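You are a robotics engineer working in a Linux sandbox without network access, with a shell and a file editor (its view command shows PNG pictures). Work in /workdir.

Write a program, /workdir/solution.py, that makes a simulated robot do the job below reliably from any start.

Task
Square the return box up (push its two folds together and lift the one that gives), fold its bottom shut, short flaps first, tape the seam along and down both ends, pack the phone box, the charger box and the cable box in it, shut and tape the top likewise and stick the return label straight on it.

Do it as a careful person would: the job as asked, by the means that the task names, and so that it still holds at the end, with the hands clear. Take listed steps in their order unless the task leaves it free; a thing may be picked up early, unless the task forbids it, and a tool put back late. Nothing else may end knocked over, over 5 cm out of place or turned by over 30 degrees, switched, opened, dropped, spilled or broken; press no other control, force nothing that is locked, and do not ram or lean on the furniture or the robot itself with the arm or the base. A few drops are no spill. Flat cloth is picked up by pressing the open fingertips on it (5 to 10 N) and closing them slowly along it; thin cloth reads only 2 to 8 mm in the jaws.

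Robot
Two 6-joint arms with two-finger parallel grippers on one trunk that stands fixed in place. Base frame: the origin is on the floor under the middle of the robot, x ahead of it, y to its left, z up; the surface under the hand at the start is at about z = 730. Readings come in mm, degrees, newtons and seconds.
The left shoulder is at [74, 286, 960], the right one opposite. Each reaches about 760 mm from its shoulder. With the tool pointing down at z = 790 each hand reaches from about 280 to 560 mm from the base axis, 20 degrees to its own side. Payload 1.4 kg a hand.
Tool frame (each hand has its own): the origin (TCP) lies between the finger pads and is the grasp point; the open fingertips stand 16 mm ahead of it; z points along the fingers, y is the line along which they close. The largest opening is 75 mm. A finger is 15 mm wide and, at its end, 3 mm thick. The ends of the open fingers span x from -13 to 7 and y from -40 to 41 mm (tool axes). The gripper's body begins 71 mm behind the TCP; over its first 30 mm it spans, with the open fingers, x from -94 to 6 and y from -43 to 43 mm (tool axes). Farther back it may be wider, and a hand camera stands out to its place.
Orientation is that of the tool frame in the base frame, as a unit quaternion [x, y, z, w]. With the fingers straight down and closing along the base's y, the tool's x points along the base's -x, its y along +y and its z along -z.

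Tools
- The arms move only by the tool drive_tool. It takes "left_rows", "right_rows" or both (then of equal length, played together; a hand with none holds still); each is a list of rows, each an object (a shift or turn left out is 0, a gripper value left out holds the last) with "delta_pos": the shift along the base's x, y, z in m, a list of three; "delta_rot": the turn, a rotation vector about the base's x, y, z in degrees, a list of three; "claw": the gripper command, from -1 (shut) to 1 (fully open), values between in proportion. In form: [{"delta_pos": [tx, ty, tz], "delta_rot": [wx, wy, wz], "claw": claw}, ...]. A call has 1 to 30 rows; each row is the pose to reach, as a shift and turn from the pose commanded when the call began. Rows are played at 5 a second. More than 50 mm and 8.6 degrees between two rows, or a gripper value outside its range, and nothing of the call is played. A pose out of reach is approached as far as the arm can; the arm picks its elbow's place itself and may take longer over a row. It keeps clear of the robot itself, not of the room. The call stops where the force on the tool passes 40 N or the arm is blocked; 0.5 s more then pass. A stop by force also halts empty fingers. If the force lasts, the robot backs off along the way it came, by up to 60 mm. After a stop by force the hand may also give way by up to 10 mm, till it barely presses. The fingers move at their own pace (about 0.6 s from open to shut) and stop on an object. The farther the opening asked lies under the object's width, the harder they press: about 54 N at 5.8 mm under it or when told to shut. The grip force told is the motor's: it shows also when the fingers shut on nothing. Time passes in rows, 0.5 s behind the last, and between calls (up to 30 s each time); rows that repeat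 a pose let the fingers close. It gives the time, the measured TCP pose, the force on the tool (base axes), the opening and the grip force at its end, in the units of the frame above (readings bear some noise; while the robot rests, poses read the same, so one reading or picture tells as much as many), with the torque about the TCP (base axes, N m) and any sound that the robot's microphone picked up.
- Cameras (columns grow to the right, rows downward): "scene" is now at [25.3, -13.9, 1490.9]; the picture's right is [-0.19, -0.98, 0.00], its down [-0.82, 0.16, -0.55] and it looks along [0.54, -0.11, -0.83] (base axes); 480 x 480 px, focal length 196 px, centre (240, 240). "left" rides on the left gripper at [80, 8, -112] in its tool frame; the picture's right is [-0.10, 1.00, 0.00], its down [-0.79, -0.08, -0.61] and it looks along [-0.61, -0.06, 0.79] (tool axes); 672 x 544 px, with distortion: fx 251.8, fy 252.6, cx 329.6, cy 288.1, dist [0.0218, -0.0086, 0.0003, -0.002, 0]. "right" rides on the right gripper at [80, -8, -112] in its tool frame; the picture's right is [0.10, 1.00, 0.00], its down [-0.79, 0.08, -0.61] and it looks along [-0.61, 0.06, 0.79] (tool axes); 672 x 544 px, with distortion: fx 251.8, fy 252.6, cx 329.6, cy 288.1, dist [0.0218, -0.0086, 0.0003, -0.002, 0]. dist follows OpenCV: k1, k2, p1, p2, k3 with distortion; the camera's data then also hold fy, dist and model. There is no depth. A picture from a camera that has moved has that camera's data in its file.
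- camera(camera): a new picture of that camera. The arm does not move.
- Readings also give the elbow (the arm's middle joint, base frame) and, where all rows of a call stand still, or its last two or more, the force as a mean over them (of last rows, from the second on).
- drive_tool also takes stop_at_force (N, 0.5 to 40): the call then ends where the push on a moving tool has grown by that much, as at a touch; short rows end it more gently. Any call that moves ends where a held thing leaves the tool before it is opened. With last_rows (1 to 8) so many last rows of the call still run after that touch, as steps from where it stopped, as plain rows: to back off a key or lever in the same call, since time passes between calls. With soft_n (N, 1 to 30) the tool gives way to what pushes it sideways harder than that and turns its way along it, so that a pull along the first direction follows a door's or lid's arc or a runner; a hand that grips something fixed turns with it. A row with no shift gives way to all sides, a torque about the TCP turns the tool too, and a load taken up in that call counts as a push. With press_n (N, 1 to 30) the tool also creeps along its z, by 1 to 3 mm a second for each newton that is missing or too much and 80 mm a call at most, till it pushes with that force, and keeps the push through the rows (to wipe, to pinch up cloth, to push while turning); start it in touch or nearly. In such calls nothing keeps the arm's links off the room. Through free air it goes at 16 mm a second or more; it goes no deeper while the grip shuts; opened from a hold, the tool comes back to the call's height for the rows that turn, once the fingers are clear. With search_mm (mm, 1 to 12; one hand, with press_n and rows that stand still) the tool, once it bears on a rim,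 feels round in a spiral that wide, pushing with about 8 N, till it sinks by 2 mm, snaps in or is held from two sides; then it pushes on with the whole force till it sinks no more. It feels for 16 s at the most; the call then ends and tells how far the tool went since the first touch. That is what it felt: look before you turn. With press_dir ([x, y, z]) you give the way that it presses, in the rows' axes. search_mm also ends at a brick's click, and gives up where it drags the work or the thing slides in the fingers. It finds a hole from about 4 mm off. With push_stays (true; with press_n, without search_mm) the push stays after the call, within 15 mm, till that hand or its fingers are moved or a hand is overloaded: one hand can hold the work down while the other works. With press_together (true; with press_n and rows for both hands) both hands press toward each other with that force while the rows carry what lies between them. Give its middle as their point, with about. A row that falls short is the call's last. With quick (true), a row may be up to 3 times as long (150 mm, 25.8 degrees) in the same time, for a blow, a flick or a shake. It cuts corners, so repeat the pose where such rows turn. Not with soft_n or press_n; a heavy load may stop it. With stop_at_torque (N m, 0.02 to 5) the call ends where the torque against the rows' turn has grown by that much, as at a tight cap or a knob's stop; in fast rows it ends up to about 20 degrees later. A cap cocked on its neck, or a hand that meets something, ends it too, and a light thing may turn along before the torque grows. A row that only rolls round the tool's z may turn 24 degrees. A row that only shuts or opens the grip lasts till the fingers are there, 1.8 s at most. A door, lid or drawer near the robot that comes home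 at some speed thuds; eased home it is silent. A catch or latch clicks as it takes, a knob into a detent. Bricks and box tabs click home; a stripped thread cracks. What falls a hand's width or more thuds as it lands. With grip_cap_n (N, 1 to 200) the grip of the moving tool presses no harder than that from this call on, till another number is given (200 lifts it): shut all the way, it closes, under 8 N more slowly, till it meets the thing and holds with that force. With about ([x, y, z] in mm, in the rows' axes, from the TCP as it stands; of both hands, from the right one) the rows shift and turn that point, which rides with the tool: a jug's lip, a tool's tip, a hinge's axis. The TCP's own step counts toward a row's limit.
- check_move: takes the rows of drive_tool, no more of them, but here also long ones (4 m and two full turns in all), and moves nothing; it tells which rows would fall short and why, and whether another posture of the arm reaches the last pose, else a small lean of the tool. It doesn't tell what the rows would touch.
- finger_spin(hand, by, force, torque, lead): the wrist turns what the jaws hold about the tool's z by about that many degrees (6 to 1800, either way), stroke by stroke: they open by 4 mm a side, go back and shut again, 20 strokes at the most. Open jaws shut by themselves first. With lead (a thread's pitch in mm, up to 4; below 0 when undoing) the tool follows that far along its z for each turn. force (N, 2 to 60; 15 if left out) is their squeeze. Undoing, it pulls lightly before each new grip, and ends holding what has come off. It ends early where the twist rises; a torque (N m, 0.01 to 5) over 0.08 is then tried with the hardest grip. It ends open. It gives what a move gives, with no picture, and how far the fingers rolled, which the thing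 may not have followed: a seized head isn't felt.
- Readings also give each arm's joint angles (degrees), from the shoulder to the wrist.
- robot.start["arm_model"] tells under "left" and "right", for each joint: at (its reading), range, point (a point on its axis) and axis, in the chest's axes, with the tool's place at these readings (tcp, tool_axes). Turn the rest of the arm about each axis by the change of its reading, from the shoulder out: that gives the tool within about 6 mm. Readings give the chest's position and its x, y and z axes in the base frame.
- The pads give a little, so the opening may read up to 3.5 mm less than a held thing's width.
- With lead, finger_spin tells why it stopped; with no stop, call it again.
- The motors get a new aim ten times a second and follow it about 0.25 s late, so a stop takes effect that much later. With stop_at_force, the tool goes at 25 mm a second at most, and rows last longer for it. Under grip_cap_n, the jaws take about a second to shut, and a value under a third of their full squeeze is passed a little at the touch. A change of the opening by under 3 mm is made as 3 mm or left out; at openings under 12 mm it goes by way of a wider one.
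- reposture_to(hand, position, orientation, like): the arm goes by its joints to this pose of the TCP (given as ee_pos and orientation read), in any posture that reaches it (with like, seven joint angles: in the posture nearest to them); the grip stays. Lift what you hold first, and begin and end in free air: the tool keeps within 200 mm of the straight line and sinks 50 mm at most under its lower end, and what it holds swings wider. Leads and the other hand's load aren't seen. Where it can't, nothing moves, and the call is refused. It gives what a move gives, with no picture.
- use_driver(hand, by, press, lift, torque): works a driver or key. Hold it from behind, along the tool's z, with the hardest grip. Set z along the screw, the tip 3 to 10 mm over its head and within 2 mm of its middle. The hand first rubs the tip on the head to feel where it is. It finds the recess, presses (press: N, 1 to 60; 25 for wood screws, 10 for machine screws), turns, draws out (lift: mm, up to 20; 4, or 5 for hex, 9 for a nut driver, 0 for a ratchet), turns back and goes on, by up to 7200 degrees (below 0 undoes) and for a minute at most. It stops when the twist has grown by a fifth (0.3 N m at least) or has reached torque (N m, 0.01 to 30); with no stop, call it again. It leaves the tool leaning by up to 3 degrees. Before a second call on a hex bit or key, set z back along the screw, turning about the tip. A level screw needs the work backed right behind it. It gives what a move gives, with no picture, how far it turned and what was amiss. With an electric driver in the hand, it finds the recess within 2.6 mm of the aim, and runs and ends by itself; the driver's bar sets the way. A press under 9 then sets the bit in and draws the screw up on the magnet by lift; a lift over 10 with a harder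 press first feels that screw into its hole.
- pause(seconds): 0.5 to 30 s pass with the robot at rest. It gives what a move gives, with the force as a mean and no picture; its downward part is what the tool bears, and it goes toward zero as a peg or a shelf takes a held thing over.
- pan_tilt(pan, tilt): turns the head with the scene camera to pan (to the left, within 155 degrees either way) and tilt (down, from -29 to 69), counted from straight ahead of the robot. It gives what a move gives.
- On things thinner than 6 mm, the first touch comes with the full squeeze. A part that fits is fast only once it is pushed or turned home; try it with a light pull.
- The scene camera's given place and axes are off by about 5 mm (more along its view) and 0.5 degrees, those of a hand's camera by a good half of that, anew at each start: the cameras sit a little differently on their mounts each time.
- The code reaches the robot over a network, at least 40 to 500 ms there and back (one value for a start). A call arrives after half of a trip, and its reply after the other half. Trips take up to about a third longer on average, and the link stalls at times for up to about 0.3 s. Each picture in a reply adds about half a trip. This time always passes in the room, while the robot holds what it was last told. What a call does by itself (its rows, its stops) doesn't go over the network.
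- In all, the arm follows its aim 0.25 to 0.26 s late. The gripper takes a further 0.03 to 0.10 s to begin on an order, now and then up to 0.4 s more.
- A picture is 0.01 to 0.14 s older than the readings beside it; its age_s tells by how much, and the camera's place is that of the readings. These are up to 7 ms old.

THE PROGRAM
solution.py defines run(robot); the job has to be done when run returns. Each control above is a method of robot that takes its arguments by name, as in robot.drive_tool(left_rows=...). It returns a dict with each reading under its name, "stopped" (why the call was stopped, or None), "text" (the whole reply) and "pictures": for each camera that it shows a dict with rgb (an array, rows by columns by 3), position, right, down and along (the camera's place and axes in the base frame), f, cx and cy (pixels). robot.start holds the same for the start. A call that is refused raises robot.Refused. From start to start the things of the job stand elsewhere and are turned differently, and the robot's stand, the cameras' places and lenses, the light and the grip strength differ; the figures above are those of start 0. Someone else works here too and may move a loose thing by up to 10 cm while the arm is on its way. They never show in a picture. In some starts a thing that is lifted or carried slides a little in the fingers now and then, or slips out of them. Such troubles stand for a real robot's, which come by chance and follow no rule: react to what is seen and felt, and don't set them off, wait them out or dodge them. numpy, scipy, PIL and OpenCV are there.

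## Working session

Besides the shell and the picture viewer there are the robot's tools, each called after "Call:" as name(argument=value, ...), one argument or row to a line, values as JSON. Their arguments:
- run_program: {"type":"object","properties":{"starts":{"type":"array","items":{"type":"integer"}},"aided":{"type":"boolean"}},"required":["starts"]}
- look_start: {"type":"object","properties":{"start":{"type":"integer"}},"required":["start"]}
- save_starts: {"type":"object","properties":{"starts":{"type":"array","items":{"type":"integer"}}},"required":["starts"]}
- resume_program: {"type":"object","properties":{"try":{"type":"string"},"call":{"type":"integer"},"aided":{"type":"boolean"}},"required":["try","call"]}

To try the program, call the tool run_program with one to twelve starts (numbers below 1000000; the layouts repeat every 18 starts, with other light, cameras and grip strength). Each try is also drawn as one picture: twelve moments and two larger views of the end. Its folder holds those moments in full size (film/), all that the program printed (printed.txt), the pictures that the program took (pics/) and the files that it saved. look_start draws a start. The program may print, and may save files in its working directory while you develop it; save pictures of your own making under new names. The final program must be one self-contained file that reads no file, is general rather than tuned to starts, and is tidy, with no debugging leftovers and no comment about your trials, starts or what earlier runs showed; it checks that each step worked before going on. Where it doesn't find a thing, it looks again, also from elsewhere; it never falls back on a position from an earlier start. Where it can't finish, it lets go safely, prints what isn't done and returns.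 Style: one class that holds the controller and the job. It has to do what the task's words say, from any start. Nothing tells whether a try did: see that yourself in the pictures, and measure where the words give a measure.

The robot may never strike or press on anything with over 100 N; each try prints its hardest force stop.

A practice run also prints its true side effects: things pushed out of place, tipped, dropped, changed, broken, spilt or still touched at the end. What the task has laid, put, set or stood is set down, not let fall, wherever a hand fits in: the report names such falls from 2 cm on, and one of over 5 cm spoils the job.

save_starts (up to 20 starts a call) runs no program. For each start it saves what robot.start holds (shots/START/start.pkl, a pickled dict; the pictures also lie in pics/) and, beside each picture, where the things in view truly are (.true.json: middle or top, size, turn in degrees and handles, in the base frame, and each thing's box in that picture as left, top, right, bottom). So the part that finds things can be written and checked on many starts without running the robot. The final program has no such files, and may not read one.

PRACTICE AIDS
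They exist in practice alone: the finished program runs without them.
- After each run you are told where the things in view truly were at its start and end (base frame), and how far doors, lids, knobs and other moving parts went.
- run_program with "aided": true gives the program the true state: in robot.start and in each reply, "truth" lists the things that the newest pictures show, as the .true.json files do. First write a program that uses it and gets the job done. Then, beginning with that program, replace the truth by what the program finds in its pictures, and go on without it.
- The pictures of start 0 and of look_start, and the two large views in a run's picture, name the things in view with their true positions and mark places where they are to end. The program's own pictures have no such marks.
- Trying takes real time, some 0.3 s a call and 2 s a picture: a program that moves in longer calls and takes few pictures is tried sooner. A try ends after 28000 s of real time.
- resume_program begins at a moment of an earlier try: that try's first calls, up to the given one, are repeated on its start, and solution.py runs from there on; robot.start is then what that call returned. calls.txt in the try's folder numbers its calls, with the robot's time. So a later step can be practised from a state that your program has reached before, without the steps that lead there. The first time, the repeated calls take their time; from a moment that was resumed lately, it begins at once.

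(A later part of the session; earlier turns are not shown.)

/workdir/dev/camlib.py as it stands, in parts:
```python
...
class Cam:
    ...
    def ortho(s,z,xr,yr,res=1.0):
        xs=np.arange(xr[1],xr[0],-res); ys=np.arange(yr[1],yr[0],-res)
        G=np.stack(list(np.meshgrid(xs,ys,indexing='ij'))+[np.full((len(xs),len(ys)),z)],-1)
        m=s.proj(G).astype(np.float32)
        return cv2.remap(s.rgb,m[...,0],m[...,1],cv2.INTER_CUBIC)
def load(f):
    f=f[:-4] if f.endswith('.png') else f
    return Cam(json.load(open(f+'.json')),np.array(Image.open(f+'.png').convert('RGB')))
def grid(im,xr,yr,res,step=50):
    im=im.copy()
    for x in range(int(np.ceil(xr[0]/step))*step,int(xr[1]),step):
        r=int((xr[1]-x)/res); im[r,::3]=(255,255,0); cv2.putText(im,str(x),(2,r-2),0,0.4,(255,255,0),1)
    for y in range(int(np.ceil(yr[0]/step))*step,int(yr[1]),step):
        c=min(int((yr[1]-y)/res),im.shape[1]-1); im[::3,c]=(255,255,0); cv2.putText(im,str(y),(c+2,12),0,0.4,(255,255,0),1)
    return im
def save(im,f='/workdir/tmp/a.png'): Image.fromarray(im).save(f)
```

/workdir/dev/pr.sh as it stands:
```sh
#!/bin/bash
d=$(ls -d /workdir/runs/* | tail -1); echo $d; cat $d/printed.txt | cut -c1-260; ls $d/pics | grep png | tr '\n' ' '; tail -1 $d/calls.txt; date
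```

```bash
cd /workdir; ls dev runs tmp; cat dev/base.py
```

```text
dev:
base.py
camlib.py
ctl0.py
ctl1.py
dry.py
e1.py
e2.py
e3.py
edgefit.py
errmodel.py
kin.py
pr.sh
v.py

runs:
002_start6
003_start6
004_start4
005_start6
005_start7
006_start7
007_start7
008_start7
009_start7
010_start7

tmp:
a.png
b.png
camfit.pkl
fit.txt
fit6.png
fit7.png
log.pkl
import numpy as np
import cv2
from scipy.spatial.transform import Rotation as Rot

np.set_printoptions(precision=2, suppress=True, linewidth=170)
HANDS = ("left", "right")
X, Y, Z = np.eye(3)
LIM = np.array([[-148, 173], [-88, 118], [2, 175], [-88, 88], [2, 178], [-118, 118]], float)


def unit(v):
    v = np.asarray(v, float)
    return v / np.linalg.norm(v)


def rot(axis, deg):
    return Rot.from_rotvec(unit(axis) * np.radians(deg)).as_matrix()


def rotvec(R):
    return np.degrees(Rot.from_matrix(R).as_rotvec())


def frame(z, x):
    z = unit(z)
    x = unit(np.asarray(x, float) - np.dot(x, z) * z)
    return np.column_stack([x, np.cross(z, x), z])


DOWN = frame(-Z, -X)


def ik(hand, p, R):
    """joint angles (6) as read, or None"""
    s = 1.0 if hand == "left" else -1.0
    w = np.asarray(p, float) - 166.3 * R[:, 2] - 44.0 * R[:, 0] - [60.0, 300.0 * s, 960.0]
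    az = np.arctan2(w[1], w[0])
    e = np.array([np.cos(az), np.sin(az), 0.0])
    n = np.cross(Z, e)
    z = R[:, 2]
    side = np.arcsin(np.clip(z @ n, -1, 1))
    pitch = np.arctan2(z @ e, z[2])
    if pitch < -np.pi / 4:
        pitch += 2 * np.pi
    r = w @ e - 20.0 - 74.0 * np.sin(pitch)
    h = w[2] - 74.0 * np.cos(pitch)
    a, b = 264.0, np.hypot(245.0, 60.0)
    c = (r * r + h * h - a * a - b * b) / (2 * a * b)
    if abs(c) > 1:
        return None
    bend = np.arccos(c)
    q2 = np.arctan2(r, h) - np.arctan2(b * np.sin(bend), a + b * np.cos(bend))
    q3 = bend + np.arctan2(60.0, 245.0)
    a6 = np.cos(pitch) * e - np.sin(pitch) * Z
    roll = np.arctan2(np.cross(a6, R[:, 0]) @ z, a6 @ R[:, 0])
    return np.degrees([-s * az, q2, q3, pitch - q2 - q3, np.pi / 2 + s * side, -s * roll])


def margin(hand, p, R):
    q = ik(hand, p, R)
    if q is None:
        return -99.0
    m = np.minimum(q - LIM[:, 0], LIM[:, 1] - q)
    m[2] = min(m[2], q[2] - 20)
    return m.min()


def fk_points(hand, q):
    s = 1.0 if hand == "left" else -1.0
    q = np.radians(q)
    az = -s * q[0]
    e = np.array([np.cos(az), np.sin(az), 0.0])
    n = np.cross(Z, e)
    d = lambda t: np.sin(t) * e + np.cos(t) * Z
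    sh = np.array([60.0, 300.0 * s, 960.0]) + 20 * e
    el = sh + 264 * d(q[1])
    w5 = el + 245 * d(q[1] + q[2]) + 60 * d(q[1] + q[2] - np.pi / 2)
    pitch = q[1] + q[2] + q[3]
    w = w5 + 74 * d(pitch)
    side = s * (q[4] - np.pi / 2)
    z = np.cos(side) * d(pitch) + np.sin(side) * n
    x = rot(z, np.degrees(-s * q[5])) @ d(pitch + np.pi / 2)
    return sh, el, w5, w, w + 166.3 * z + 44 * x, frame(z, x)


def radial(hand, p, pitch, roll=0.0):
    e = np.array(p, float) - [60.0, 300.0 if hand == "left" else -300.0, p[2]]
    e = unit(e)
    return frame(np.sin(np.radians(pitch)) * e + np.cos(np.radians(pitch)) * Z, -e - Z * (pitch < 170)) @ rot(Z, roll)


def axes(h, q):
    s = 1.0 if h == "left" else -1.0
    sh, el, w5, w, tcp, R = fk_points(h, q)
    az = np.radians(-s * q[0])
    n = np.array([-np.sin(az), np.cos(az), 0.0])
    return np.array([-s * Z, n, n, n, -s * unit(np.cross(n, w - w5)), -s * R[:, 2]]), np.array([[60, 300 * s, 960.0], sh, el, w5, w, w])


def torque(h, q, at, F, T=np.zeros(3)):
    a, o = axes(h, q)
    return (a * (np.cross(at - o, F) / 1000 + T)).sum(1)


STIFF = np.array([80, 80, 80, 10, 10, 10.0])
```

```bash
cd /workdir; cat dev/ctl1.py; cat dev/e3.py; cat dev/dry.py; cat dev/v.py
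```

```text
OFFS = {7: {"left": [-0.86, 0.79, -2.13, 2.96, -1.07, -1.13], "right": [-0.38, -0.22, -0.5, 0.79, -0.41, -0.2]},
        6: {"left": [0.98, 1.17, -1.16, 1.09, 2.32, 0.89], "right": [-0.71, 1.89, -2.24, 3.15, 0.55, 0.77]}}


def fk(h, q):
    return fk_points(h, q)[4:]


class Ctl:
    def __init__(self, robot, start=7):
        self.robot = robot
        self.now = robot.start
        self.off = {h: np.array(OFFS[start][h]) for h in HANDS}
        self.cmd = {h: self.read(h) for h in HANDS}
        self.aim = {h: self.pose(h) for h in HANDS}
        self.T = {}
        self.log = []
        self.bias = {h: np.zeros(6) for h in HANDS}
        self.loads = {h: [] for h in HANDS}
        self.note(robot.start)

    def defl(self, h, q, p, R):
        return np.degrees(sum((torque(h, q, p + R @ at, F) for at, F in self.loads[h]), np.zeros(6)) / STIFF)

    def settle(self, h, n=2, gain=1.0):
        for _ in range(n):
            self.bias[h] += gain * (ik(h, *self.aim[h]) - ik(h, *self.pose(h)))
            self.play({h: [self.aim[h] + (None,)] * 2})

    def dump(self):
        import pickle
        pickle.dump(self.log, open("log.pkl", "wb"))

    def note(self, r):
        for t in r.get("truth", []):
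            self.T[t["name"].replace("return box ", "")] = t

    def read(self, h):
        return np.array(self.now[h + "_ee_pos"], float), Rot.from_quat(self.now[h + "_orientation"]).as_matrix()

    def pose(self, h):
        return fk(h, ik(h, *self.read(h)) + self.off[h])

    def force(self, h):
        return np.array(self.now[h + "_contact_force"], float)

    def play(self, paths, **kw):
        n = max(len(v) for v in paths.values())
        paths = {h: v + [v[-1]] * (n - len(v)) for h, v in paths.items()}
        conv = {}
        for h, v in paths.items():
            conv[h] = []
            for p, R, c in v:
                q = ik(h, p, R)
                if q is None or margin(h, p, R) < -1:
                    raise RuntimeError("out of reach %s %s %s" % (h, p, q))
                conv[h].append(fk(h, q - self.off[h] + self.bias[h] - self.defl(h, q, p, R)) + (c,))
        for i in range(0, n, 30):
            args = {}
            for h, v in conv.items():
                p0, R0 = self.cmd[h]
                rows = []
                for p, R, c in v[i:i + 30]:
                    row = {"delta_pos": ((p - p0) / 1000).tolist(), "delta_rot": rotvec(R @ R0.T).tolist()}
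                    if c is not None:
                        row["claw"] = float(c)
                    rows.append(row)
                args[h + "_rows"] = rows
            self.now = self.robot.drive_tool(**args, **kw)
            for h, v in conv.items():
                self.cmd[h] = v[i:i + 30][-1][:2]
                self.aim[h] = paths[h][i:i + 30][-1][:2]
            self.log.append(({h: ik(h, *self.cmd[h]) for h in HANDS}, {k: v for k, v in self.now.items() if k not in ("pictures", "truth")}))
            extra = [l for l in self.now["text"].split("\n") if l.split(":")[0] not in self.now]
            if extra:
                print("TEXT", extra)
            for k in self.now:
                if "sound" in k or "heard" in k:
                    print(k, self.now[k])
            if self.now["stopped"]:
                print("STOPPED", self.now["stopped"])
                for h in paths:
                    self.cmd[h] = self.read(h)
                    self.aim[h] = self.pose(h)
                return False
        return True

    def line(self, start, p, R=None, claw=None, step=40.0, turn=7.0, n=1, about=np.zeros(3)):
        p0, R0 = start[:2]
        p = np.asarray(p, float)
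        R = R0 if R is None else R
        w = rotvec(R @ R0.T)
        n = max(n, int(np.ceil(max(np.linalg.norm(p - p0) / step, np.linalg.norm(w) / turn))))
        a0, a1 = p0 + R0 @ about, p + R @ about
        out = []
        for k in range(1, n + 1):
            Rk = Rot.from_rotvec(np.radians(w) * k / n).as_matrix() @ R0
            out.append((a0 + (a1 - a0) * k / n - Rk @ about, Rk, claw))
        return out

    def arc(self, h, start, p, R, claw=None):
        q0, q1 = ik(h, *start[:2]), ik(h, p, R)
        if q1 is None:
            raise RuntimeError("out of reach %s %s" % (h, p))
        n = 1
        while True:
            P = [fk(h, q0 + (q1 - q0) * k / n) for k in range(n + 1)]
            if all(np.linalg.norm(a[0] - b[0]) < 42 and np.linalg.norm(rotvec(a[1] @ b[1].T)) < 7.5 for a, b in zip(P, P[1:])):
                return [x + (claw,) for x in P[1:]]
            n += 1

    def go(self, h, p, R=None, claw=None, step=40.0, turn=7.0, n=1, about=np.zeros(3), **kw):
        return self.play({h: self.line(self.aim[h], p, R, claw, step, turn, n, about)}, **kw)

    def swing(self, h, p, R, claw=None):
        return self.play({h: self.arc(h, self.aim[h], np.asarray(p, float), R, claw)})

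    def grip(self, h, claw, n=4, **kw):
        return self.play({h: [self.aim[h] + (claw,)] * n}, **kw)

    def show(self, tag, hands=HANDS):
        for h in hands:
            p, R = self.pose(h)
            print(tag, "t=%.1f" % self.now["time"], h[0], "p", p.round(0), "err", (p - self.aim[h][0]).round(1), rotvec(R @ self.aim[h][1].T).round(1), "F", self.force(h),
                  "T", self.now[h + "_torque"], "w", self.now[h + "_gripper_width"], self.now[h + "_gripper_force"])

    def look_pose(self, h, cam, target, up=Z, off=20):
        R = frame(np.array(target, float) - cam, -np.asarray(up, float)) @ rot(Y, off)
        return np.array(cam, float) - R @ [80, 8 if h == "left" else -8, -112], R

    def snap(self, name):
        r = self.robot.camera(camera=name)
        self.note(r)
        return r

    def state(self, tag=""):
        self.T = {}
        self.snap("scene")
        g = lambda n: "%s" % int(self.T[n]["now"]) if n in self.T else "?"
        b = self.T.get("inside", {})
        print(tag, "inside", b.get("top"), b.get("yaw"), "box", self.T.get("return box", {}).get("centre"), "walls", g("left wall"), g("back wall"), g("right wall"),
              "bottom lrfb", [g(s + " bottom flap") for s in ("left", "right", "front", "back")], "top", [g(s + " top flap") for s in ("left", "right", "front", "back")])

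def run(robot):
    c = Ctl(robot, 7)
    try:
        print(open("/workdir/dev/pr.sh").read()[:20])
    except Exception as e:
        print(e)
    try:
        go(c, robot)
    finally:
        c.dump()

def go(c, robot):
    G = rot(Z, -5); g0 = np.array([504, -579, 759.])
    t = 35
    Rg = frame(-Z, -X) @ rot(Y, -t)
    R = G @ Rg
    p = g0 + G @ [-55, -17, -6]
    c.swing("right", p + [0, 0, 150], R, 0.6)
    c.go("right", p, step=25)
    c.grip("right", -1)
    p1, R1 = c.pose("right")
    Rg = G.T @ R1
    roller = R1.T @ (g0 + G @ [140.5, -49.5, 0] - p1)
    com = R1.T @ (g0 + G @ [10, -5, 0] - p1)
    W = (com, -5.0 * Z)
    c.loads["right"] = [W]
    c.go("right", p + [0, 0, 200], step=15, n=20)
    def gun(pos, lean, side=0):
        gx = rot(Y, -lean) @ -Z
        Gm = rot(X, side) @ np.column_stack([gx, np.cross(-Y, gx), -Y])
        Rt = Gm @ Rg
        return np.array(pos, float) - Rt @ roller, Rt
    def tell(tag):
        p, R = c.pose("right")
        gx = (R @ Rg.T)[:, 0]
        print(tag, "roller", (p + R @ roller).round(1), "lean %.1f side %.1f" % (np.degrees(np.arctan2(gx[0], -gx[2])), np.degrees(np.arcsin(gx[1]))), "F", c.force("right"),
              "dq", (ik("right", *c.read("right")) - ik("right", *c.cmd["right"])).round(1))
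    tell("lift")
    c.swing("right", *gun([490, -230, 815], 15)); tell("hang")
    RR = radial("left", [400, -160, 735], 138)
    c.swing("left", [400, -160, 850], RR, 1)
    c.go("left", [400, -160, 748], step=20); c.show("hold", ["left"])
    c.go("right", *gun([490, -230, 775], 10), step=20); tell("near")
    c.go("right", *gun([490, -230, 760], 10), step=5); tell("near")
    for f in (3, 8, 14):
        c.loads["right"] = [W, (roller, f * Z)]
        c.grip("right", None, 3); tell("f%d" % f)
    c.snap("left")
    for x in range(480, 430, -15):
        c.go("right", *gun([x, -230, 760], 10), step=8); tell("x%d" % x)
    c.snap("left")
    for lean in (0, -4):
        c.go("right", *gun([440, -230, 760], lean), about=roller, turn=4); tell("lean%d" % lean)
    c.go("right", *gun([410, -230, 760], -4), step=8); tell("x")
    c.snap("left")
    c.loads["right"] = [W]
    c.go("right", *gun([410, -230, 810], 10), step=8, about=roller); tell("up")
    c.snap("left")
# kinematic stand-in: readings equal commands
import sys, pickle, runpy, os, io, contextlib
from base import *
class Fake:
    class Refused(Exception): pass
    def __init__(s,start):
        s.start=pickle.load(open(f'/workdir/shots/{start}/start.pkl','rb')); s.now=dict(s.start); s.now['truth']=[]; s.n=0
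    def drive_tool(s,**k):
        s.now=dict(s.now); s.n+=1
        for h in HANDS:
            rows=k.get(h+'_rows')
            if rows:
                assert len(rows)<=30
                last=(np.zeros(3),np.eye(3))
                for r in rows:
                    cur=(np.array(r['delta_pos'])*1000,Rot.from_rotvec(np.radians(r['delta_rot'])).as_matrix())
                    assert np.linalg.norm(cur[0]-last[0])<50 and np.linalg.norm(rotvec(cur[1]@last[1].T))<8.6,(h,cur,last)
                    last=cur
                s.now[h+'_ee_pos']=np.array(s.now[h+'_ee_pos'])+cur[0]
                s.now[h+'_orientation']=Rot.from_matrix(cur[1]@Rot.from_quat(s.now[h+'_orientation']).as_matrix()).as_quat()
        return s.now
    def camera(s,camera): return dict(pictures=s.start['pictures'],truth=[])
    def pause(s,seconds): return s.now
    def pan_tilt(s,**k): return s.now
os.chdir('/workdir/tmp'); f=Fake(int(sys.argv[1]))
with contextlib.redirect_stdout(io.StringIO()) as o:
    try: runpy.run_path('/workdir/solution.py')['run'](f); err=None
    except Exception as e:
        import traceback; err=traceback.format_exc()
print('calls',f.n,'OK' if not err else err[-900:])
#!/usr/bin/env python3
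# usage: v.py out.png scale [crop l,t,r,b] [rot] files...
import sys
from PIL import Image, ImageDraw
a=sys.argv[1:]; out=a.pop(0); s=float(a.pop(0)); crop=None; r=False; cols=None
while True:
    if a[0].count(',')==3: crop=tuple(map(int,a.pop(0).split(',')))
    elif a[0]=='rot': r=True; a.pop(0)
    elif a[0].startswith('cols='): cols=int(a.pop(0)[5:])
    else: break
ims=[]
for f in a:
    im=Image.open(f).convert('RGB')
    if crop: im=im.crop(crop)
    if r: im=im.rotate(180)
    im=im.resize((int(im.width*s),int(im.height*s)),Image.LANCZOS)
    ImageDraw.Draw(im).text((3,3),f.split('/')[-1],fill=(255,255,0))
    ims.append(im)
w=max(i.width for i in ims); h=max(i.height for i in ims)
cols=cols or max(1,min(len(ims),1700//w)); rows=-(-len(ims)//cols)
W=Image.new('RGB',(cols*w,rows*h))
for k,i in enumerate(ims): W.paste(i,((k%cols)*w,(k//cols)*h))
W.save(out)
```

View /workdir/start0/pics/000_scene.png

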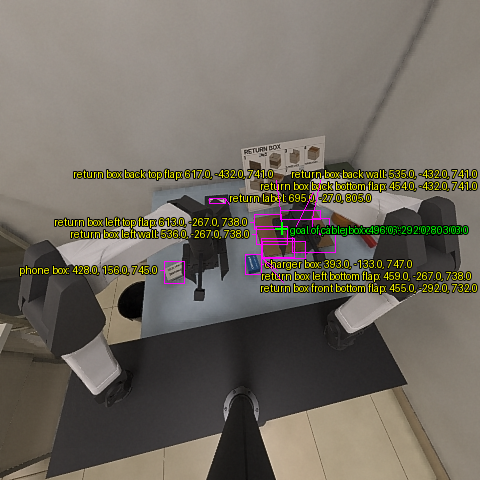

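```bash
cd /workdir; cat dev/camlib.py; cat dev/edgefit.py; ls shots/7 shots/7/pics; python3 -c "
import json
d=json.load(open('shots/7/pics/000_scene.true.json'))
for t in (d if isinstance(d,list) else d.get('things',d)): print({k:v for k,v in t.items() if k!='box'})
"; ls runs/010_start7 runs/010_start7/*
```

```text
import json, numpy as np, cv2
from PIL import Image
from base import *
class Cam:
    def __init__(s,d,rgb=None):
        s.p=np.array(d['position'],float); M=np.column_stack([d['right'],d['down'],d['along']]).astype(float)
        u,_,v=np.linalg.svd(M); s.R=u@v
        s.K=np.array([[d['f'],0,d['cx']],[0,d.get('fy',d['f']),d['cy']],[0,0,1.]]); s.dist=np.array(d.get('dist',np.zeros(5)),float)
        s.rgb=d.get('rgb') if rgb is None else rgb
    def proj(s,P):
        P=np.asarray(P,float); q=(P.reshape(-1,3)-s.p)@s.R
        z=np.maximum(q[:,2],1e-3); x=q[:,0]/z; y=q[:,1]/z; r2=np.minimum(x*x+y*y,4.0); k1,k2,p1,p2,k3=s.dist
        g=1+k1*r2+k2*r2*r2
        u=x*g+2*p1*x*y+p2*(r2+2*x*x); v=y*g+p1*(r2+2*y*y)+2*p2*x*y
        return np.stack([u*s.K[0,0]+s.K[0,2],v*s.K[1,1]+s.K[1,2]],-1).reshape(P.shape[:-1]+(2,))
    def ray(s,uv):
        uv=np.asarray(uv,float); n=cv2.undistortPoints(uv.reshape(-1,1,2),s.K,s.dist).reshape(-1,2)
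        d=np.c_[n,np.ones(len(n))]@s.R.T
        return (d/np.linalg.norm(d,axis=1,keepdims=True)).reshape(uv.shape[:-1]+(3,))
    def onz(s,uv,z):
        d=s.ray(uv); return s.p+d*((z-s.p[2])/d[...,2:3])
    def ortho(s,z,xr,yr,res=1.0):
        xs=np.arange(xr[1],xr[0],-res); ys=np.arange(yr[1],yr[0],-res)
        G=np.stack(list(np.meshgrid(xs,ys,indexing='ij'))+[np.full((len(xs),len(ys)),z)],-1)
        m=s.proj(G).astype(np.float32)
        return cv2.remap(s.rgb,m[...,0],m[...,1],cv2.INTER_CUBIC)
def load(f):
    f=f[:-4] if f.endswith('.png') else f
    return Cam(json.load(open(f+'.json')),np.array(Image.open(f+'.png').convert('RGB')))
def grid(im,xr,yr,res,step=50):
    im=im.copy()
    for x in range(int(np.ceil(xr[0]/step))*step,int(xr[1]),step):
        r=int((xr[1]-x)/res); im[r,::3]=(255,255,0); cv2.putText(im,str(x),(2,r-2),0,0.4,(255,255,0),1)
    for y in range(int(np.ceil(yr[0]/step))*step,int(yr[1]),step):
        c=min(int((yr[1]-y)/res),im.shape[1]-1); im[::3,c]=(255,255,0); cv2.putText(im,str(y),(c+2,12),0,0.4,(255,255,0),1)
    return im
def save(im,f='/workdir/tmp/a.png'): Image.fromarray(im).save(f)
from camlib import *
import copy, pickle
from scipy.ndimage import map_coordinates
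GRIP=np.array([(262,245),(272,245),(272,385),(392,385),(392,250),(408,250),(500,340),(560,390),(470,544),(200,544),(112,390),(170,330)])
def gmask():
    m=np.zeros((544,672),np.uint8); cv2.fillPoly(m,[GRIP],1); return cv2.dilate(m,np.ones((15,15)))>0
GM=gmask()
def cuboid_edges(c,size,yaw,eye):
    R=rot(Z,yaw); h=np.array(size)/2; E=[]
    vis=lambda a,s:(R[:,a]*s)@(eye-(c+R[:,a]*s*h[a]))>0
    for a in range(3):
        b,d=(a+1)%3,(a+2)%3
        for sb in(-1,1):
            for sd in(-1,1):
                if vis(b,sb)!=vis(d,sd):
                    m=c+R[:,b]*sb*h[b]+R[:,d]*sd*h[d]; E.append((m-R[:,a]*h[a],m+R[:,a]*h[a]))
    return E
def samples(E,step=6):
    P=[];D=[]
    for a,b in E:
        L=np.linalg.norm(b-a); n=max(2,int(L/step))
        for t in (np.arange(n)+.5)/n*.86+.07: P.append(a+(b-a)*t); D.append((b-a)/L)
    return np.array(P),np.array(D)
def grads(rgb,s=1.0):
    f=np.sqrt(rgb.astype(np.float32)+8); f=cv2.GaussianBlur(f,(0,0),s)
    g=f.mean(2,keepdims=True); f=g+2.0*(f-g)
    return cv2.Sobel(f,-1,1,0)/8,cv2.Sobel(f,-1,0,1)/8
def resp(G,uv,n):
    u=uv[...,0].astype(np.float32); v=uv[...,1].astype(np.float32)
    gx=cv2.remap(G[0],u,v,cv2.INTER_LINEAR); gy=cv2.remap(G[1],u,v,cv2.INTER_LINEAR)
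    return np.linalg.norm(gx*n[:,None,0:1]+gy*n[:,None,1:2],axis=-1)
def moved(cam,x):
    c=copy.copy(cam); c.R=Rot.from_rotvec(np.radians(x[:3])).as_matrix()@cam.R; c.p=cam.p+x[3:6]; return c
def normals(c,P,D):
    uv=c.proj(P); t=c.proj(P+D)-uv; t/=np.linalg.norm(t,axis=1,keepdims=True)+1e-9
    ok=(uv[:,0]>5)&(uv[:,0]<666)&(uv[:,1]>5)&(uv[:,1]<538)&((P-c.p)@c.R[:,2]>30)
    ok[ok]=~GM[uv[ok,1].astype(int),uv[ok,0].astype(int)]
    return uv,np.c_[-t[:,1],t[:,0]],ok
def fitcam(cam,P,D,x0=None):
    G=grads(cam.rgb); G2=grads(cam.rgb,2.5); x=np.zeros(6) if x0 is None else x0.copy()
    if x0 is None:
        uv,n,ok=normals(cam,P,D); a=np.arange(-7,7.1,.7)
        C=[cam.R@[i,j,k] for i in a for j in a for k in(-4,-2,0,2,4)]
        Q=P[ok][::2]
        U=np.stack([moved(cam,np.r_[w,0,0,0]).proj(Q) for w in C],1)
        x[:3]=C[np.minimum(resp(G2,U,n[ok][::2]),.5).sum(0).argmax()]
    for rng in(12,9,6,4,3,2.5,2.5):
        c=moved(cam,x); uv,n,ok=normals(c,P,D); s=np.arange(-rng,rng+.01,.25)
        r=resp(G,uv[:,None]+n[:,None]*s[None,:,None],n); k=(r*np.exp(-.5*(s/rng)**2)).argmax(1); d=s[k]; ok&=r.max(1)>.15
        J=np.stack([((moved(cam,x+e*1e-2).proj(P)-uv)*n).sum(1)/1e-2 for e in np.eye(6)],1)
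        dx=np.zeros(6); pr=np.diag([.01]*3+[.003]*3)
        for it in range(8):
            w=ok/(1+((d-J@dx)/(rng/4))**2)**2
            H=J.T@(J*w[:,None])+pr; dx=np.linalg.solve(H,J.T@(w*d)-pr@x)
        x=x+dx
    return x,ok.sum(),(np.abs(d-J@dx)[ok]<1).mean(),np.sqrt(np.diag(np.linalg.inv(H))),H
def scene_edges(T,eye):
    E=[]
    for n in('phone box','charger box','cable box','return label'):
        t=T[n]; sz=np.array(t['size']); sz[2]=max(sz[2],.2); E+=cuboid_edges(np.array(t['centre']),sz,t['yaw'],eye)
    t=T['return box front bottom flap']; a=np.array(T['return box left wall']['centre']); b=np.array(T['return box back wall']['centre'])
    u=b-a; u[2]=0; u=unit(u); v=np.cross(Z,u); c=a+u*95; c[2]=735.5
    E+=cuboid_edges(c,[330,231,9],np.degrees(np.arctan2(u[1],u[0])),eye)
    return E
if __name__=='__main__':
    out={}
    for s in(6,7):
        log,sc,tr=pickle.load(open(f'/workdir/runs/005_start{s}/log.pkl','rb')); T={t['name']:t for l in log for t in l['truth']}
        ims=[]; out[s]=[]
        for l in log:
            cam=Cam(l['pic']); P,D=samples(scene_edges(T,cam.p)); x,n,inl,sd,H=fitcam(cam,P,D)
            h=l['h']; p=np.array(l['now'][h+'_ee_pos']); R=Rot.from_quat(l['now'][h+'_orientation']).as_matrix()
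            c=moved(cam,x); dp=c.p+c.R@cam.R.T@(p-cam.p)-p
            q=np.delete(l['now'][h+'_joint angles'],2)
            print(s,h[0],q.round(0),'rot tool',(R.T@x[:3]).round(1),'dTCP',dp.round(0),n,round(inl,2))
            out[s].append(dict(h=h,q=q,p=p,R=R,x=x,dp=dp,inl=inl,H=H,cam=(cam.p,cam.R),cmd=l['cmd'],F=l['now'][h+'_contact_force']))
            im=cam.rgb.copy()
            for u in np.clip(c.proj(P),-5,999): cv2.circle(im,(int(round(u[0])),int(round(u[1]))),1,(255,0,0),-1)
            ims.append(im[:400])
        save(np.vstack([np.hstack(ims[0:2]),np.hstack(ims[24:26])]),f'/workdir/tmp/fit{s}.png')
    pickle.dump(out,open('/workdir/tmp/camfit.pkl','wb'))
shots/7:
pics
start.pkl

shots/7/pics:
000_left.json
000_left.png
000_left.true.json
000_right.json
000_right.png
000_right.true.json
000_scene.json
000_scene.png
000_scene.true.json
{'name': 'return box', 'centre': [505.0, -211.0, 732.0], 'size': [190.0, 91.0, 4.0], 'yaw': -106.0, 'tilt': 0, 'foot_top_z': [730.0, 734.0]}
{'name': 'phone box', 'centre': [645.0, 193.0, 745.0], 'size': [138.0, 58.0, 30.0], 'yaw': 156.0, 'tilt': 0, 'foot_top_z': [730.0, 760.0]}
{'name': 'return box inside', 'top': [467.0, -199.0, 803.0], 'size': [178.0, 128.0], 'yaw': -106.0}
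{'name': 'charger box', 'centre': [359.0, 53.0, 747.0], 'size': [70.0, 50.0, 34.0], 'yaw': -37.0, 'tilt': 0, 'foot_top_z': [730.0, 764.0]}
{'name': 'cable box', 'centre': [525.0, 16.0, 743.0], 'size': [85.0, 46.0, 26.0], 'yaw': -146.0, 'tilt': 0, 'foot_top_z': [730.0, 756.0]}
{'name': 'return label', 'centre': [647.0, 22.0, 805.0], 'size': [76.0, 114.0, 0.0], 'yaw': -92.0, 'tilt': 0, 'foot_top_z': [804.0, 806.0]}
{'name': 'return box front bottom flap', 'centre': [427.0, -188.0, 732.0], 'handles': [[410.0, -150.0, 732.0]], 'moves': 'turns', 'axis': [0.28, 0.96, 0.0], 'pivot': [462.0, -198.0, 732.0], 'now': 0.0, 'shut_open': [90.0, 0.0]}
{'name': 'return box left bottom flap', 'centre': [438.0, -165.0, 738.0], 'handles': [[406.0, -178.0, 739.0]], 'moves': 'turns', 'axis': [-0.28, -0.96, 0.03], 'pivot': [472.0, -175.0, 738.0], 'now': 0.0, 'shut_open': [90.0, 0.0]}
{'name': 'return box back bottom flap', 'centre': [388.0, -322.0, 741.0], 'handles': [[353.0, -343.0, 741.0]], 'moves': 'turns', 'axis': [-0.28, -0.96, 0.0], 'pivot': [422.0, -332.0, 741.0], 'now': 0.0, 'shut_open': [90.0, 0.0]}
{'name': 'return box left wall', 'centre': [512.0, -187.0, 738.0], 'moves': 'turns', 'axis': [-0.96, 0.28, 0.0], 'pivot': [493.0, -254.0, 739.0], 'now': 2.0, 'shut_open': [90.0, 0.0]}
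{'name': 'return box back wall', 'centre': [466.0, -345.0, 741.0], 'moves': 'turns', 'axis': [-0.96, 0.28, 0.0], 'pivot': [439.0, -436.0, 739.0], 'now': 178.0, 'shut_open': [90.0, 0.0]}
{'name': 'return box left top flap', 'centre': [587.0, -209.0, 738.0], 'handles': [[613.0, -216.0, 738.0]], 'moves': 'turns', 'axis': [0.28, 0.96, -0.03], 'pivot': [552.0, -198.0, 738.0], 'now': 0.0, 'shut_open': [90.0, 0.0]}
{'name': 'return box front top flap', 'centre': [583.0, -234.0, 732.0], 'handles': [[609.0, -242.0, 732.0]], 'moves': 'turns', 'axis': [-0.28, -0.96, 0.0], 'pivot': [549.0, -224.0, 732.0], 'now': 0.0, 'shut_open': [90.0, 0.0]}
{'name': 'return box back top flap', 'centre': [544.0, -368.0, 741.0], 'handles': [[570.0, -376.0, 741.0]], 'moves': 'turns', 'axis': [0.28, 0.96, 0.0], 'pivot': [509.0, -358.0, 741.0], 'now': 0.0, 'shut_open': [90.0, 0.0]}
{'name': 'label feeder', 'centre': [673.0, 21.0, 767.0], 'size': [120.0, 118.0, 75.0], 'yaw': -92.0, 'tilt': 0, 'foot_top_z': [730.0, 805.0]}
runs/010_start7/calls.txt
runs/010_start7/film.png
runs/010_start7/log.pkl
runs/010_start7/printed.txt
runs/010_start7/solution.py

runs/010_start7:
calls.txt
film
film.png
log.pkl
pics
printed.txt
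solution.py

runs/010_start7/film:
00_0s.png
01_5s.png
02_5s.png
03_12s.png
04_22s.png
05_22s.png
06_28s.png
07_28s.png
08_33s.png
09_39s.png
10_39s.png
11_41s.png

runs/010_start7/pics:
000_left.json
000_left.png
000_right.json
000_right.png
000_scene.json
000_scene.png
017_left.json
017_left.png
023_left.json
023_left.png
028_left.json
028_left.png
```

```bash
cd /workdir; for r in 002_start6 003_start6 004_start4 006_start7 008_start7 009_start7 010_start7; do echo $r; ls runs/$r/pics | grep png | tr '\n' ' '; echo; done; cat runs/010_start7/printed.txt | cut -c1-200
```

```text
002_start6
000_left.png 000_right.png 000_scene.png 
003_start6
000_left.png 000_right.png 000_scene.png 003_right.png 006_right.png 008_right.png 010_right.png 013_left.png 015_left.png 016_scene.png 
004_start4
000_left.png 000_right.png 000_scene.png 003_right.png 009_right.png 012_right.png 014_right.png 017_left.png 020_left.png 021_scene.png 
006_start7
000_left.png 000_right.png 000_scene.png 004_right.png 006_right.png 010_right.png 013_scene.png 017_left.png 022_left.png 
008_start7
000_left.png 000_right.png 000_scene.png 018_left.png 023_left.png 036_left.png 037_scene.png 041_left.png 
009_start7
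000_left.png 000_right.png 000_scene.png 
010_start7
000_left.png 000_right.png 000_scene.png 017_left.png 023_left.png 028_left.png 
#!/bin/bash
d=$(ls -
lift roller [ 640.3 -640.3  954.9] lean 90.0 side -5.1 F [-5.2  5.  -6.2] dq [-0.1  2.1  1.2  3.3  2.  -0.2]
hang roller [ 494.2 -230.8  820.7] lean 15.9 side 0.2 F [ 1.9 -0.5 -3.1] dq [-0.3  1.   0.5  0.2  4.3  0.4]
hold t=23.6 l p [ 403. -164.  761.] err [ 3.1 -3.5 12.7] [-1.  -0.9  0. ] F [-1.3  2.4  2.9] T [0.05, 0.01, 0.02] w 75.0 0.1
near roller [ 489.4 -224.4  781.1] lean 10.1 side 1.0 F [-2.4  0.4 -3.3] dq [ 0.1  0.6  1.5 -0.4  3.5  0.9]
near roller [ 493.4 -225.2  768.5] lean 10.5 side 0.9 F [-0.2 -0.1 -3. ] dq [ 0.1  0.8  0.6 -0.2  3.5  1. ]
f3 roller [ 490.6 -230.3  761.6] lean 10.1 side -0.1 F [ 0.6 -1.3  0.2] dq [0.  0.3 0.4 0.1 2.  0.8]
f8 roller [ 490.7 -230.9  760.1] lean 10.2 side -0.2 F [ 2.4 -1.   4.3] dq [-0.  -1.  -0.1  0.7 -2.4  0.7]
f14 roller [ 490.4 -233.6  757.8] lean 10.2 side -0.9 F [-0.5  0.5  8.6] dq [ 0.  -2.9 -0.6  1.1 -7.1  1.2]
x480 roller [ 489.1 -234.4  758.2] lean 11.6 side -1.2 F [ 4.5 -2.1  8.8] dq [ 0.2 -2.7 -1.1  0.1 -7.1  1.1]
x465 roller [ 486.7 -234.2  757.7] lean 13.9 side -1.0 F [3.1 0.  9. ] dq [ 0.3 -2.  -1.7 -1.1 -7.5  0.1]
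x450 roller [ 476.7 -236.1  757.9] lean 14.9 side -1.2 F [3.8 0.8 7.2] dq [ 0.3 -1.8 -2.  -1.4 -7.4 -0.4]
x435 roller [ 461.3 -236.6  758. ] lean 14.9 side -1.2 F [ 3.8 -0.6  7.9] dq [ 0.2 -1.8 -1.8 -1.2 -7.4 -0.5]
lean0 roller [ 465.  -235.1  758.3] lean 5.5 side -0.6 F [-2.6  1.4  8.7] dq [-0.2 -2.9 -0.2  1.6 -7.3  0.7]
lean-4 roller [ 466.4 -235.4  758.2] lean 1.9 side -0.7 F [-2.7  0.8  8.9] dq [-0.2 -3.2  0.1  2.7 -7.   1.2]
x roller [ 453.  -234.9  758.4] lean 4.2 side -0.9 F [ 3.5 -0.3 10.7] dq [ 0.2 -2.2 -1.9  1.8 -7.3  1.2]
Traceback (most recent call last):
  File "solution.py", line 257, in run
    go(c, robot)
    ~~^^^^^^^^^^
  File "solution.py", line 306, in go
    c.go("right", *gun([410, -230, 810], 10), step=8, about=roller); tell("up")
    ~~~~^^^^^^^^^^^^^^^^^^^^^^^^^^^^^^^^^^^^^^^^^^^^^^^^^^^^^^^^^^^
  File "solution.py", line 219, in go
    return self.play({h: self.line(self.aim[h], p, R, claw, step, turn, n, about)}, **kw)
           ~~~~~~~~~^^^^^^^^^^^^^^^^^^^^^^^^^^^^^^^^^^^^^^^^^^^^^^^^^^^^^^^^^^^^^^^^^^^^^
  File "solution.py", line 175, in play
    self.now = self.robot.drive_tool(**args, **kw)
               ~~~~~~~~~~~~~~~~~~~~~^^^^^^^^^^^^^^
Refused: row 1 steps farther than a row can; nothing moved
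```

View /workdir/runs/010_start7/pics/023_left.png

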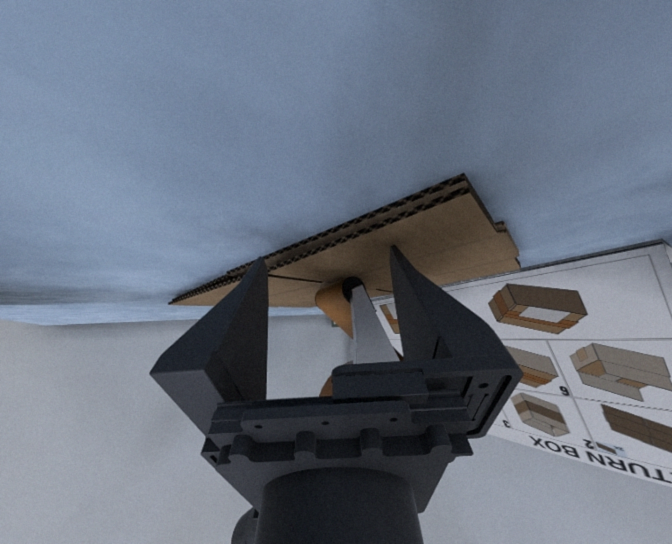

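```bash
cd /workdir; python3 dev/v.py tmp/a.png 1.2 0,0,672,400 rot cols=2 runs/004_start4/pics/009_right.png runs/004_start4/pics/012_right.png runs/004_start4/pics/014_right.png runs/006_start7/pics/004_right.png runs/006_start7/pics/017_left.png runs/008_start7/pics/018_left.png
```

```text
(no output)
```

View /workdir/tmp/a.png

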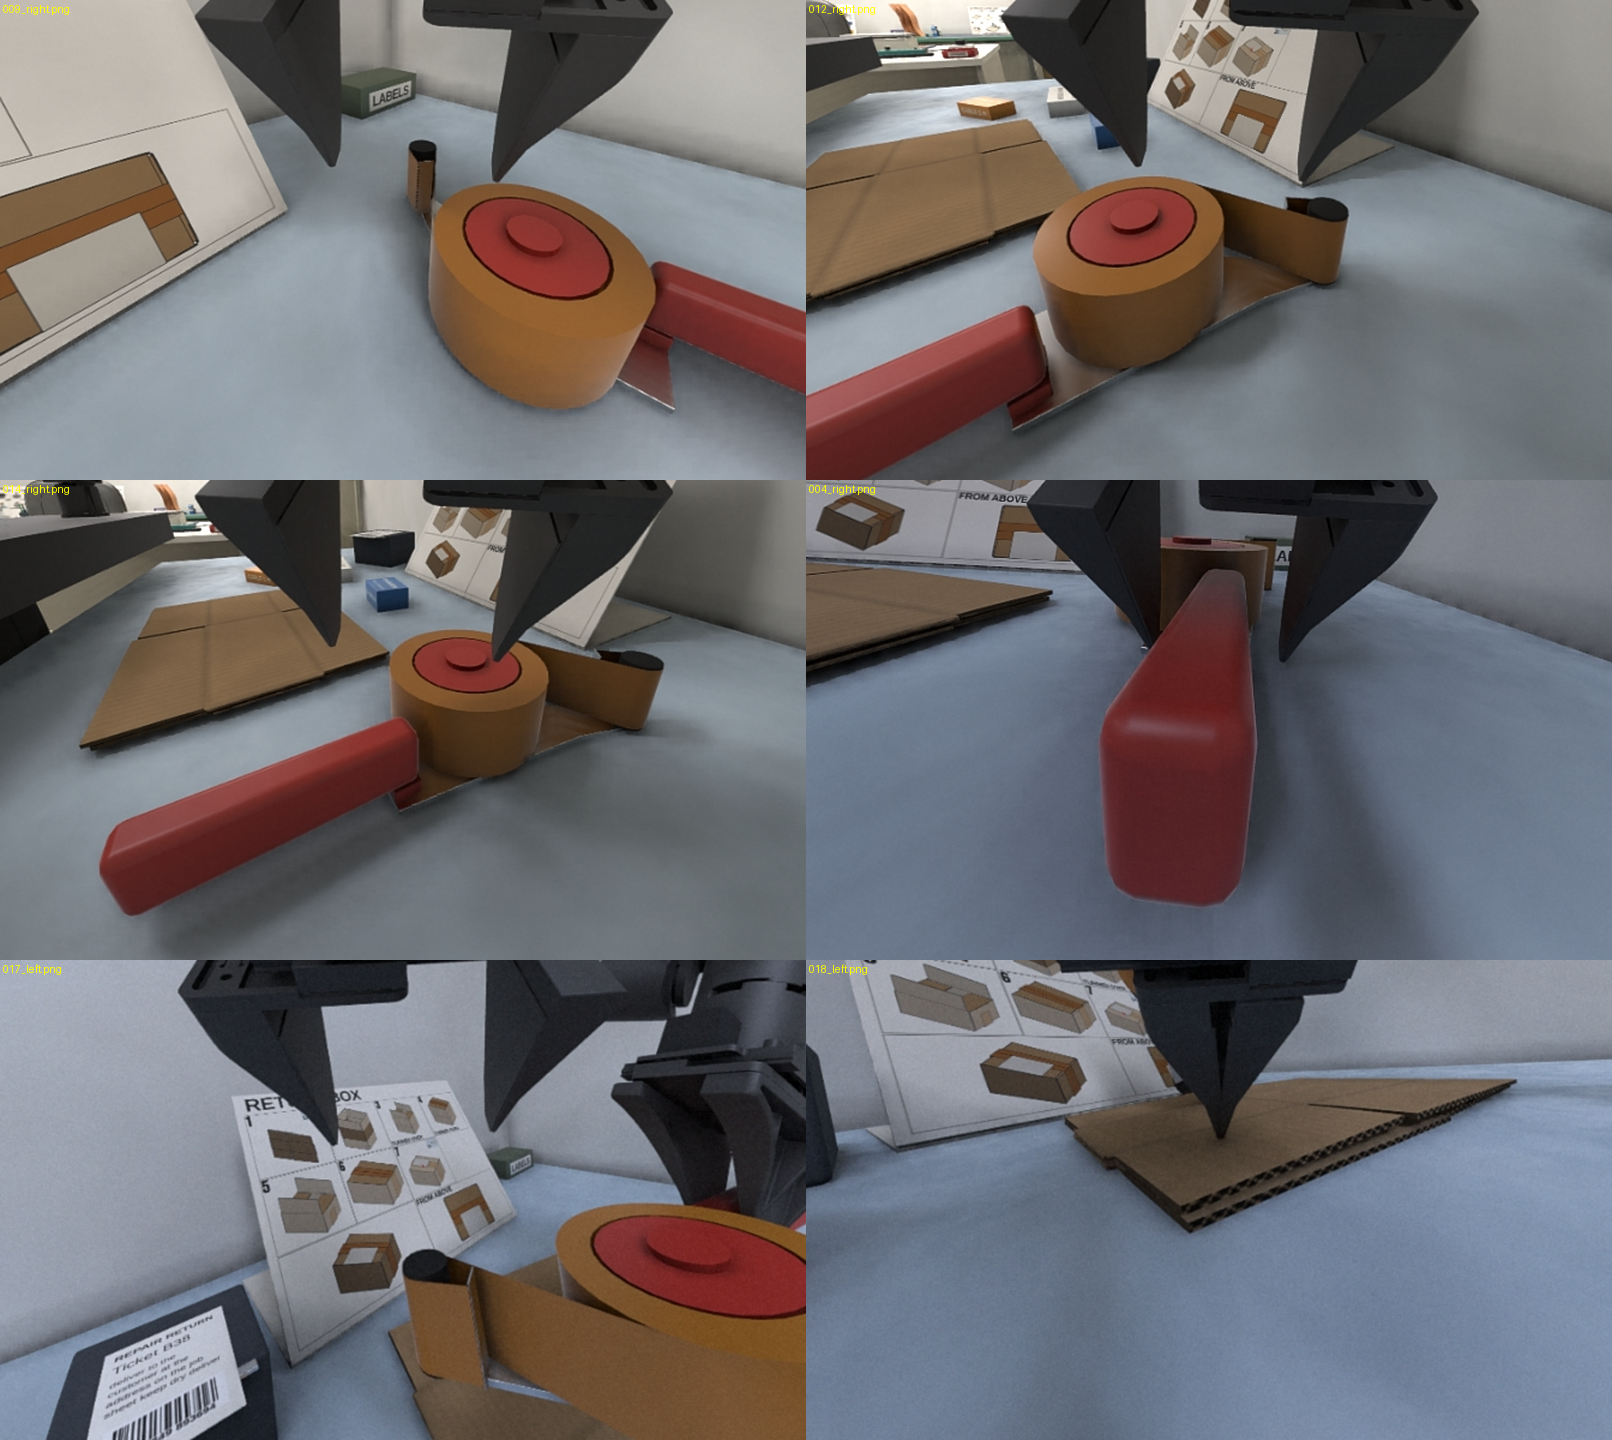

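```bash
cd /workdir/dev; cat > /tmp/o.py <<'E'
import sys; sys.path.insert(0,'/workdir/dev')
from camlib import *
ims=[]
for s in range(18):
    c=load(f'/workdir/shots/{s}/pics/000_scene.png'); xr=(100,1000); yr=(-900,700)
    im=grid(c.ortho(730,xr,yr,4.0),xr,yr,4.0,200); cv2.putText(im,str(s),(370,215),0,0.6,(255,0,0),2); ims.append(im)
ims+= [ims[0]*0]*2
save(np.vstack([np.hstack(ims[i:i+4]) for i in range(0,20,4)]))
E
python3 /tmp/o.py
```

```text
(no output)
```

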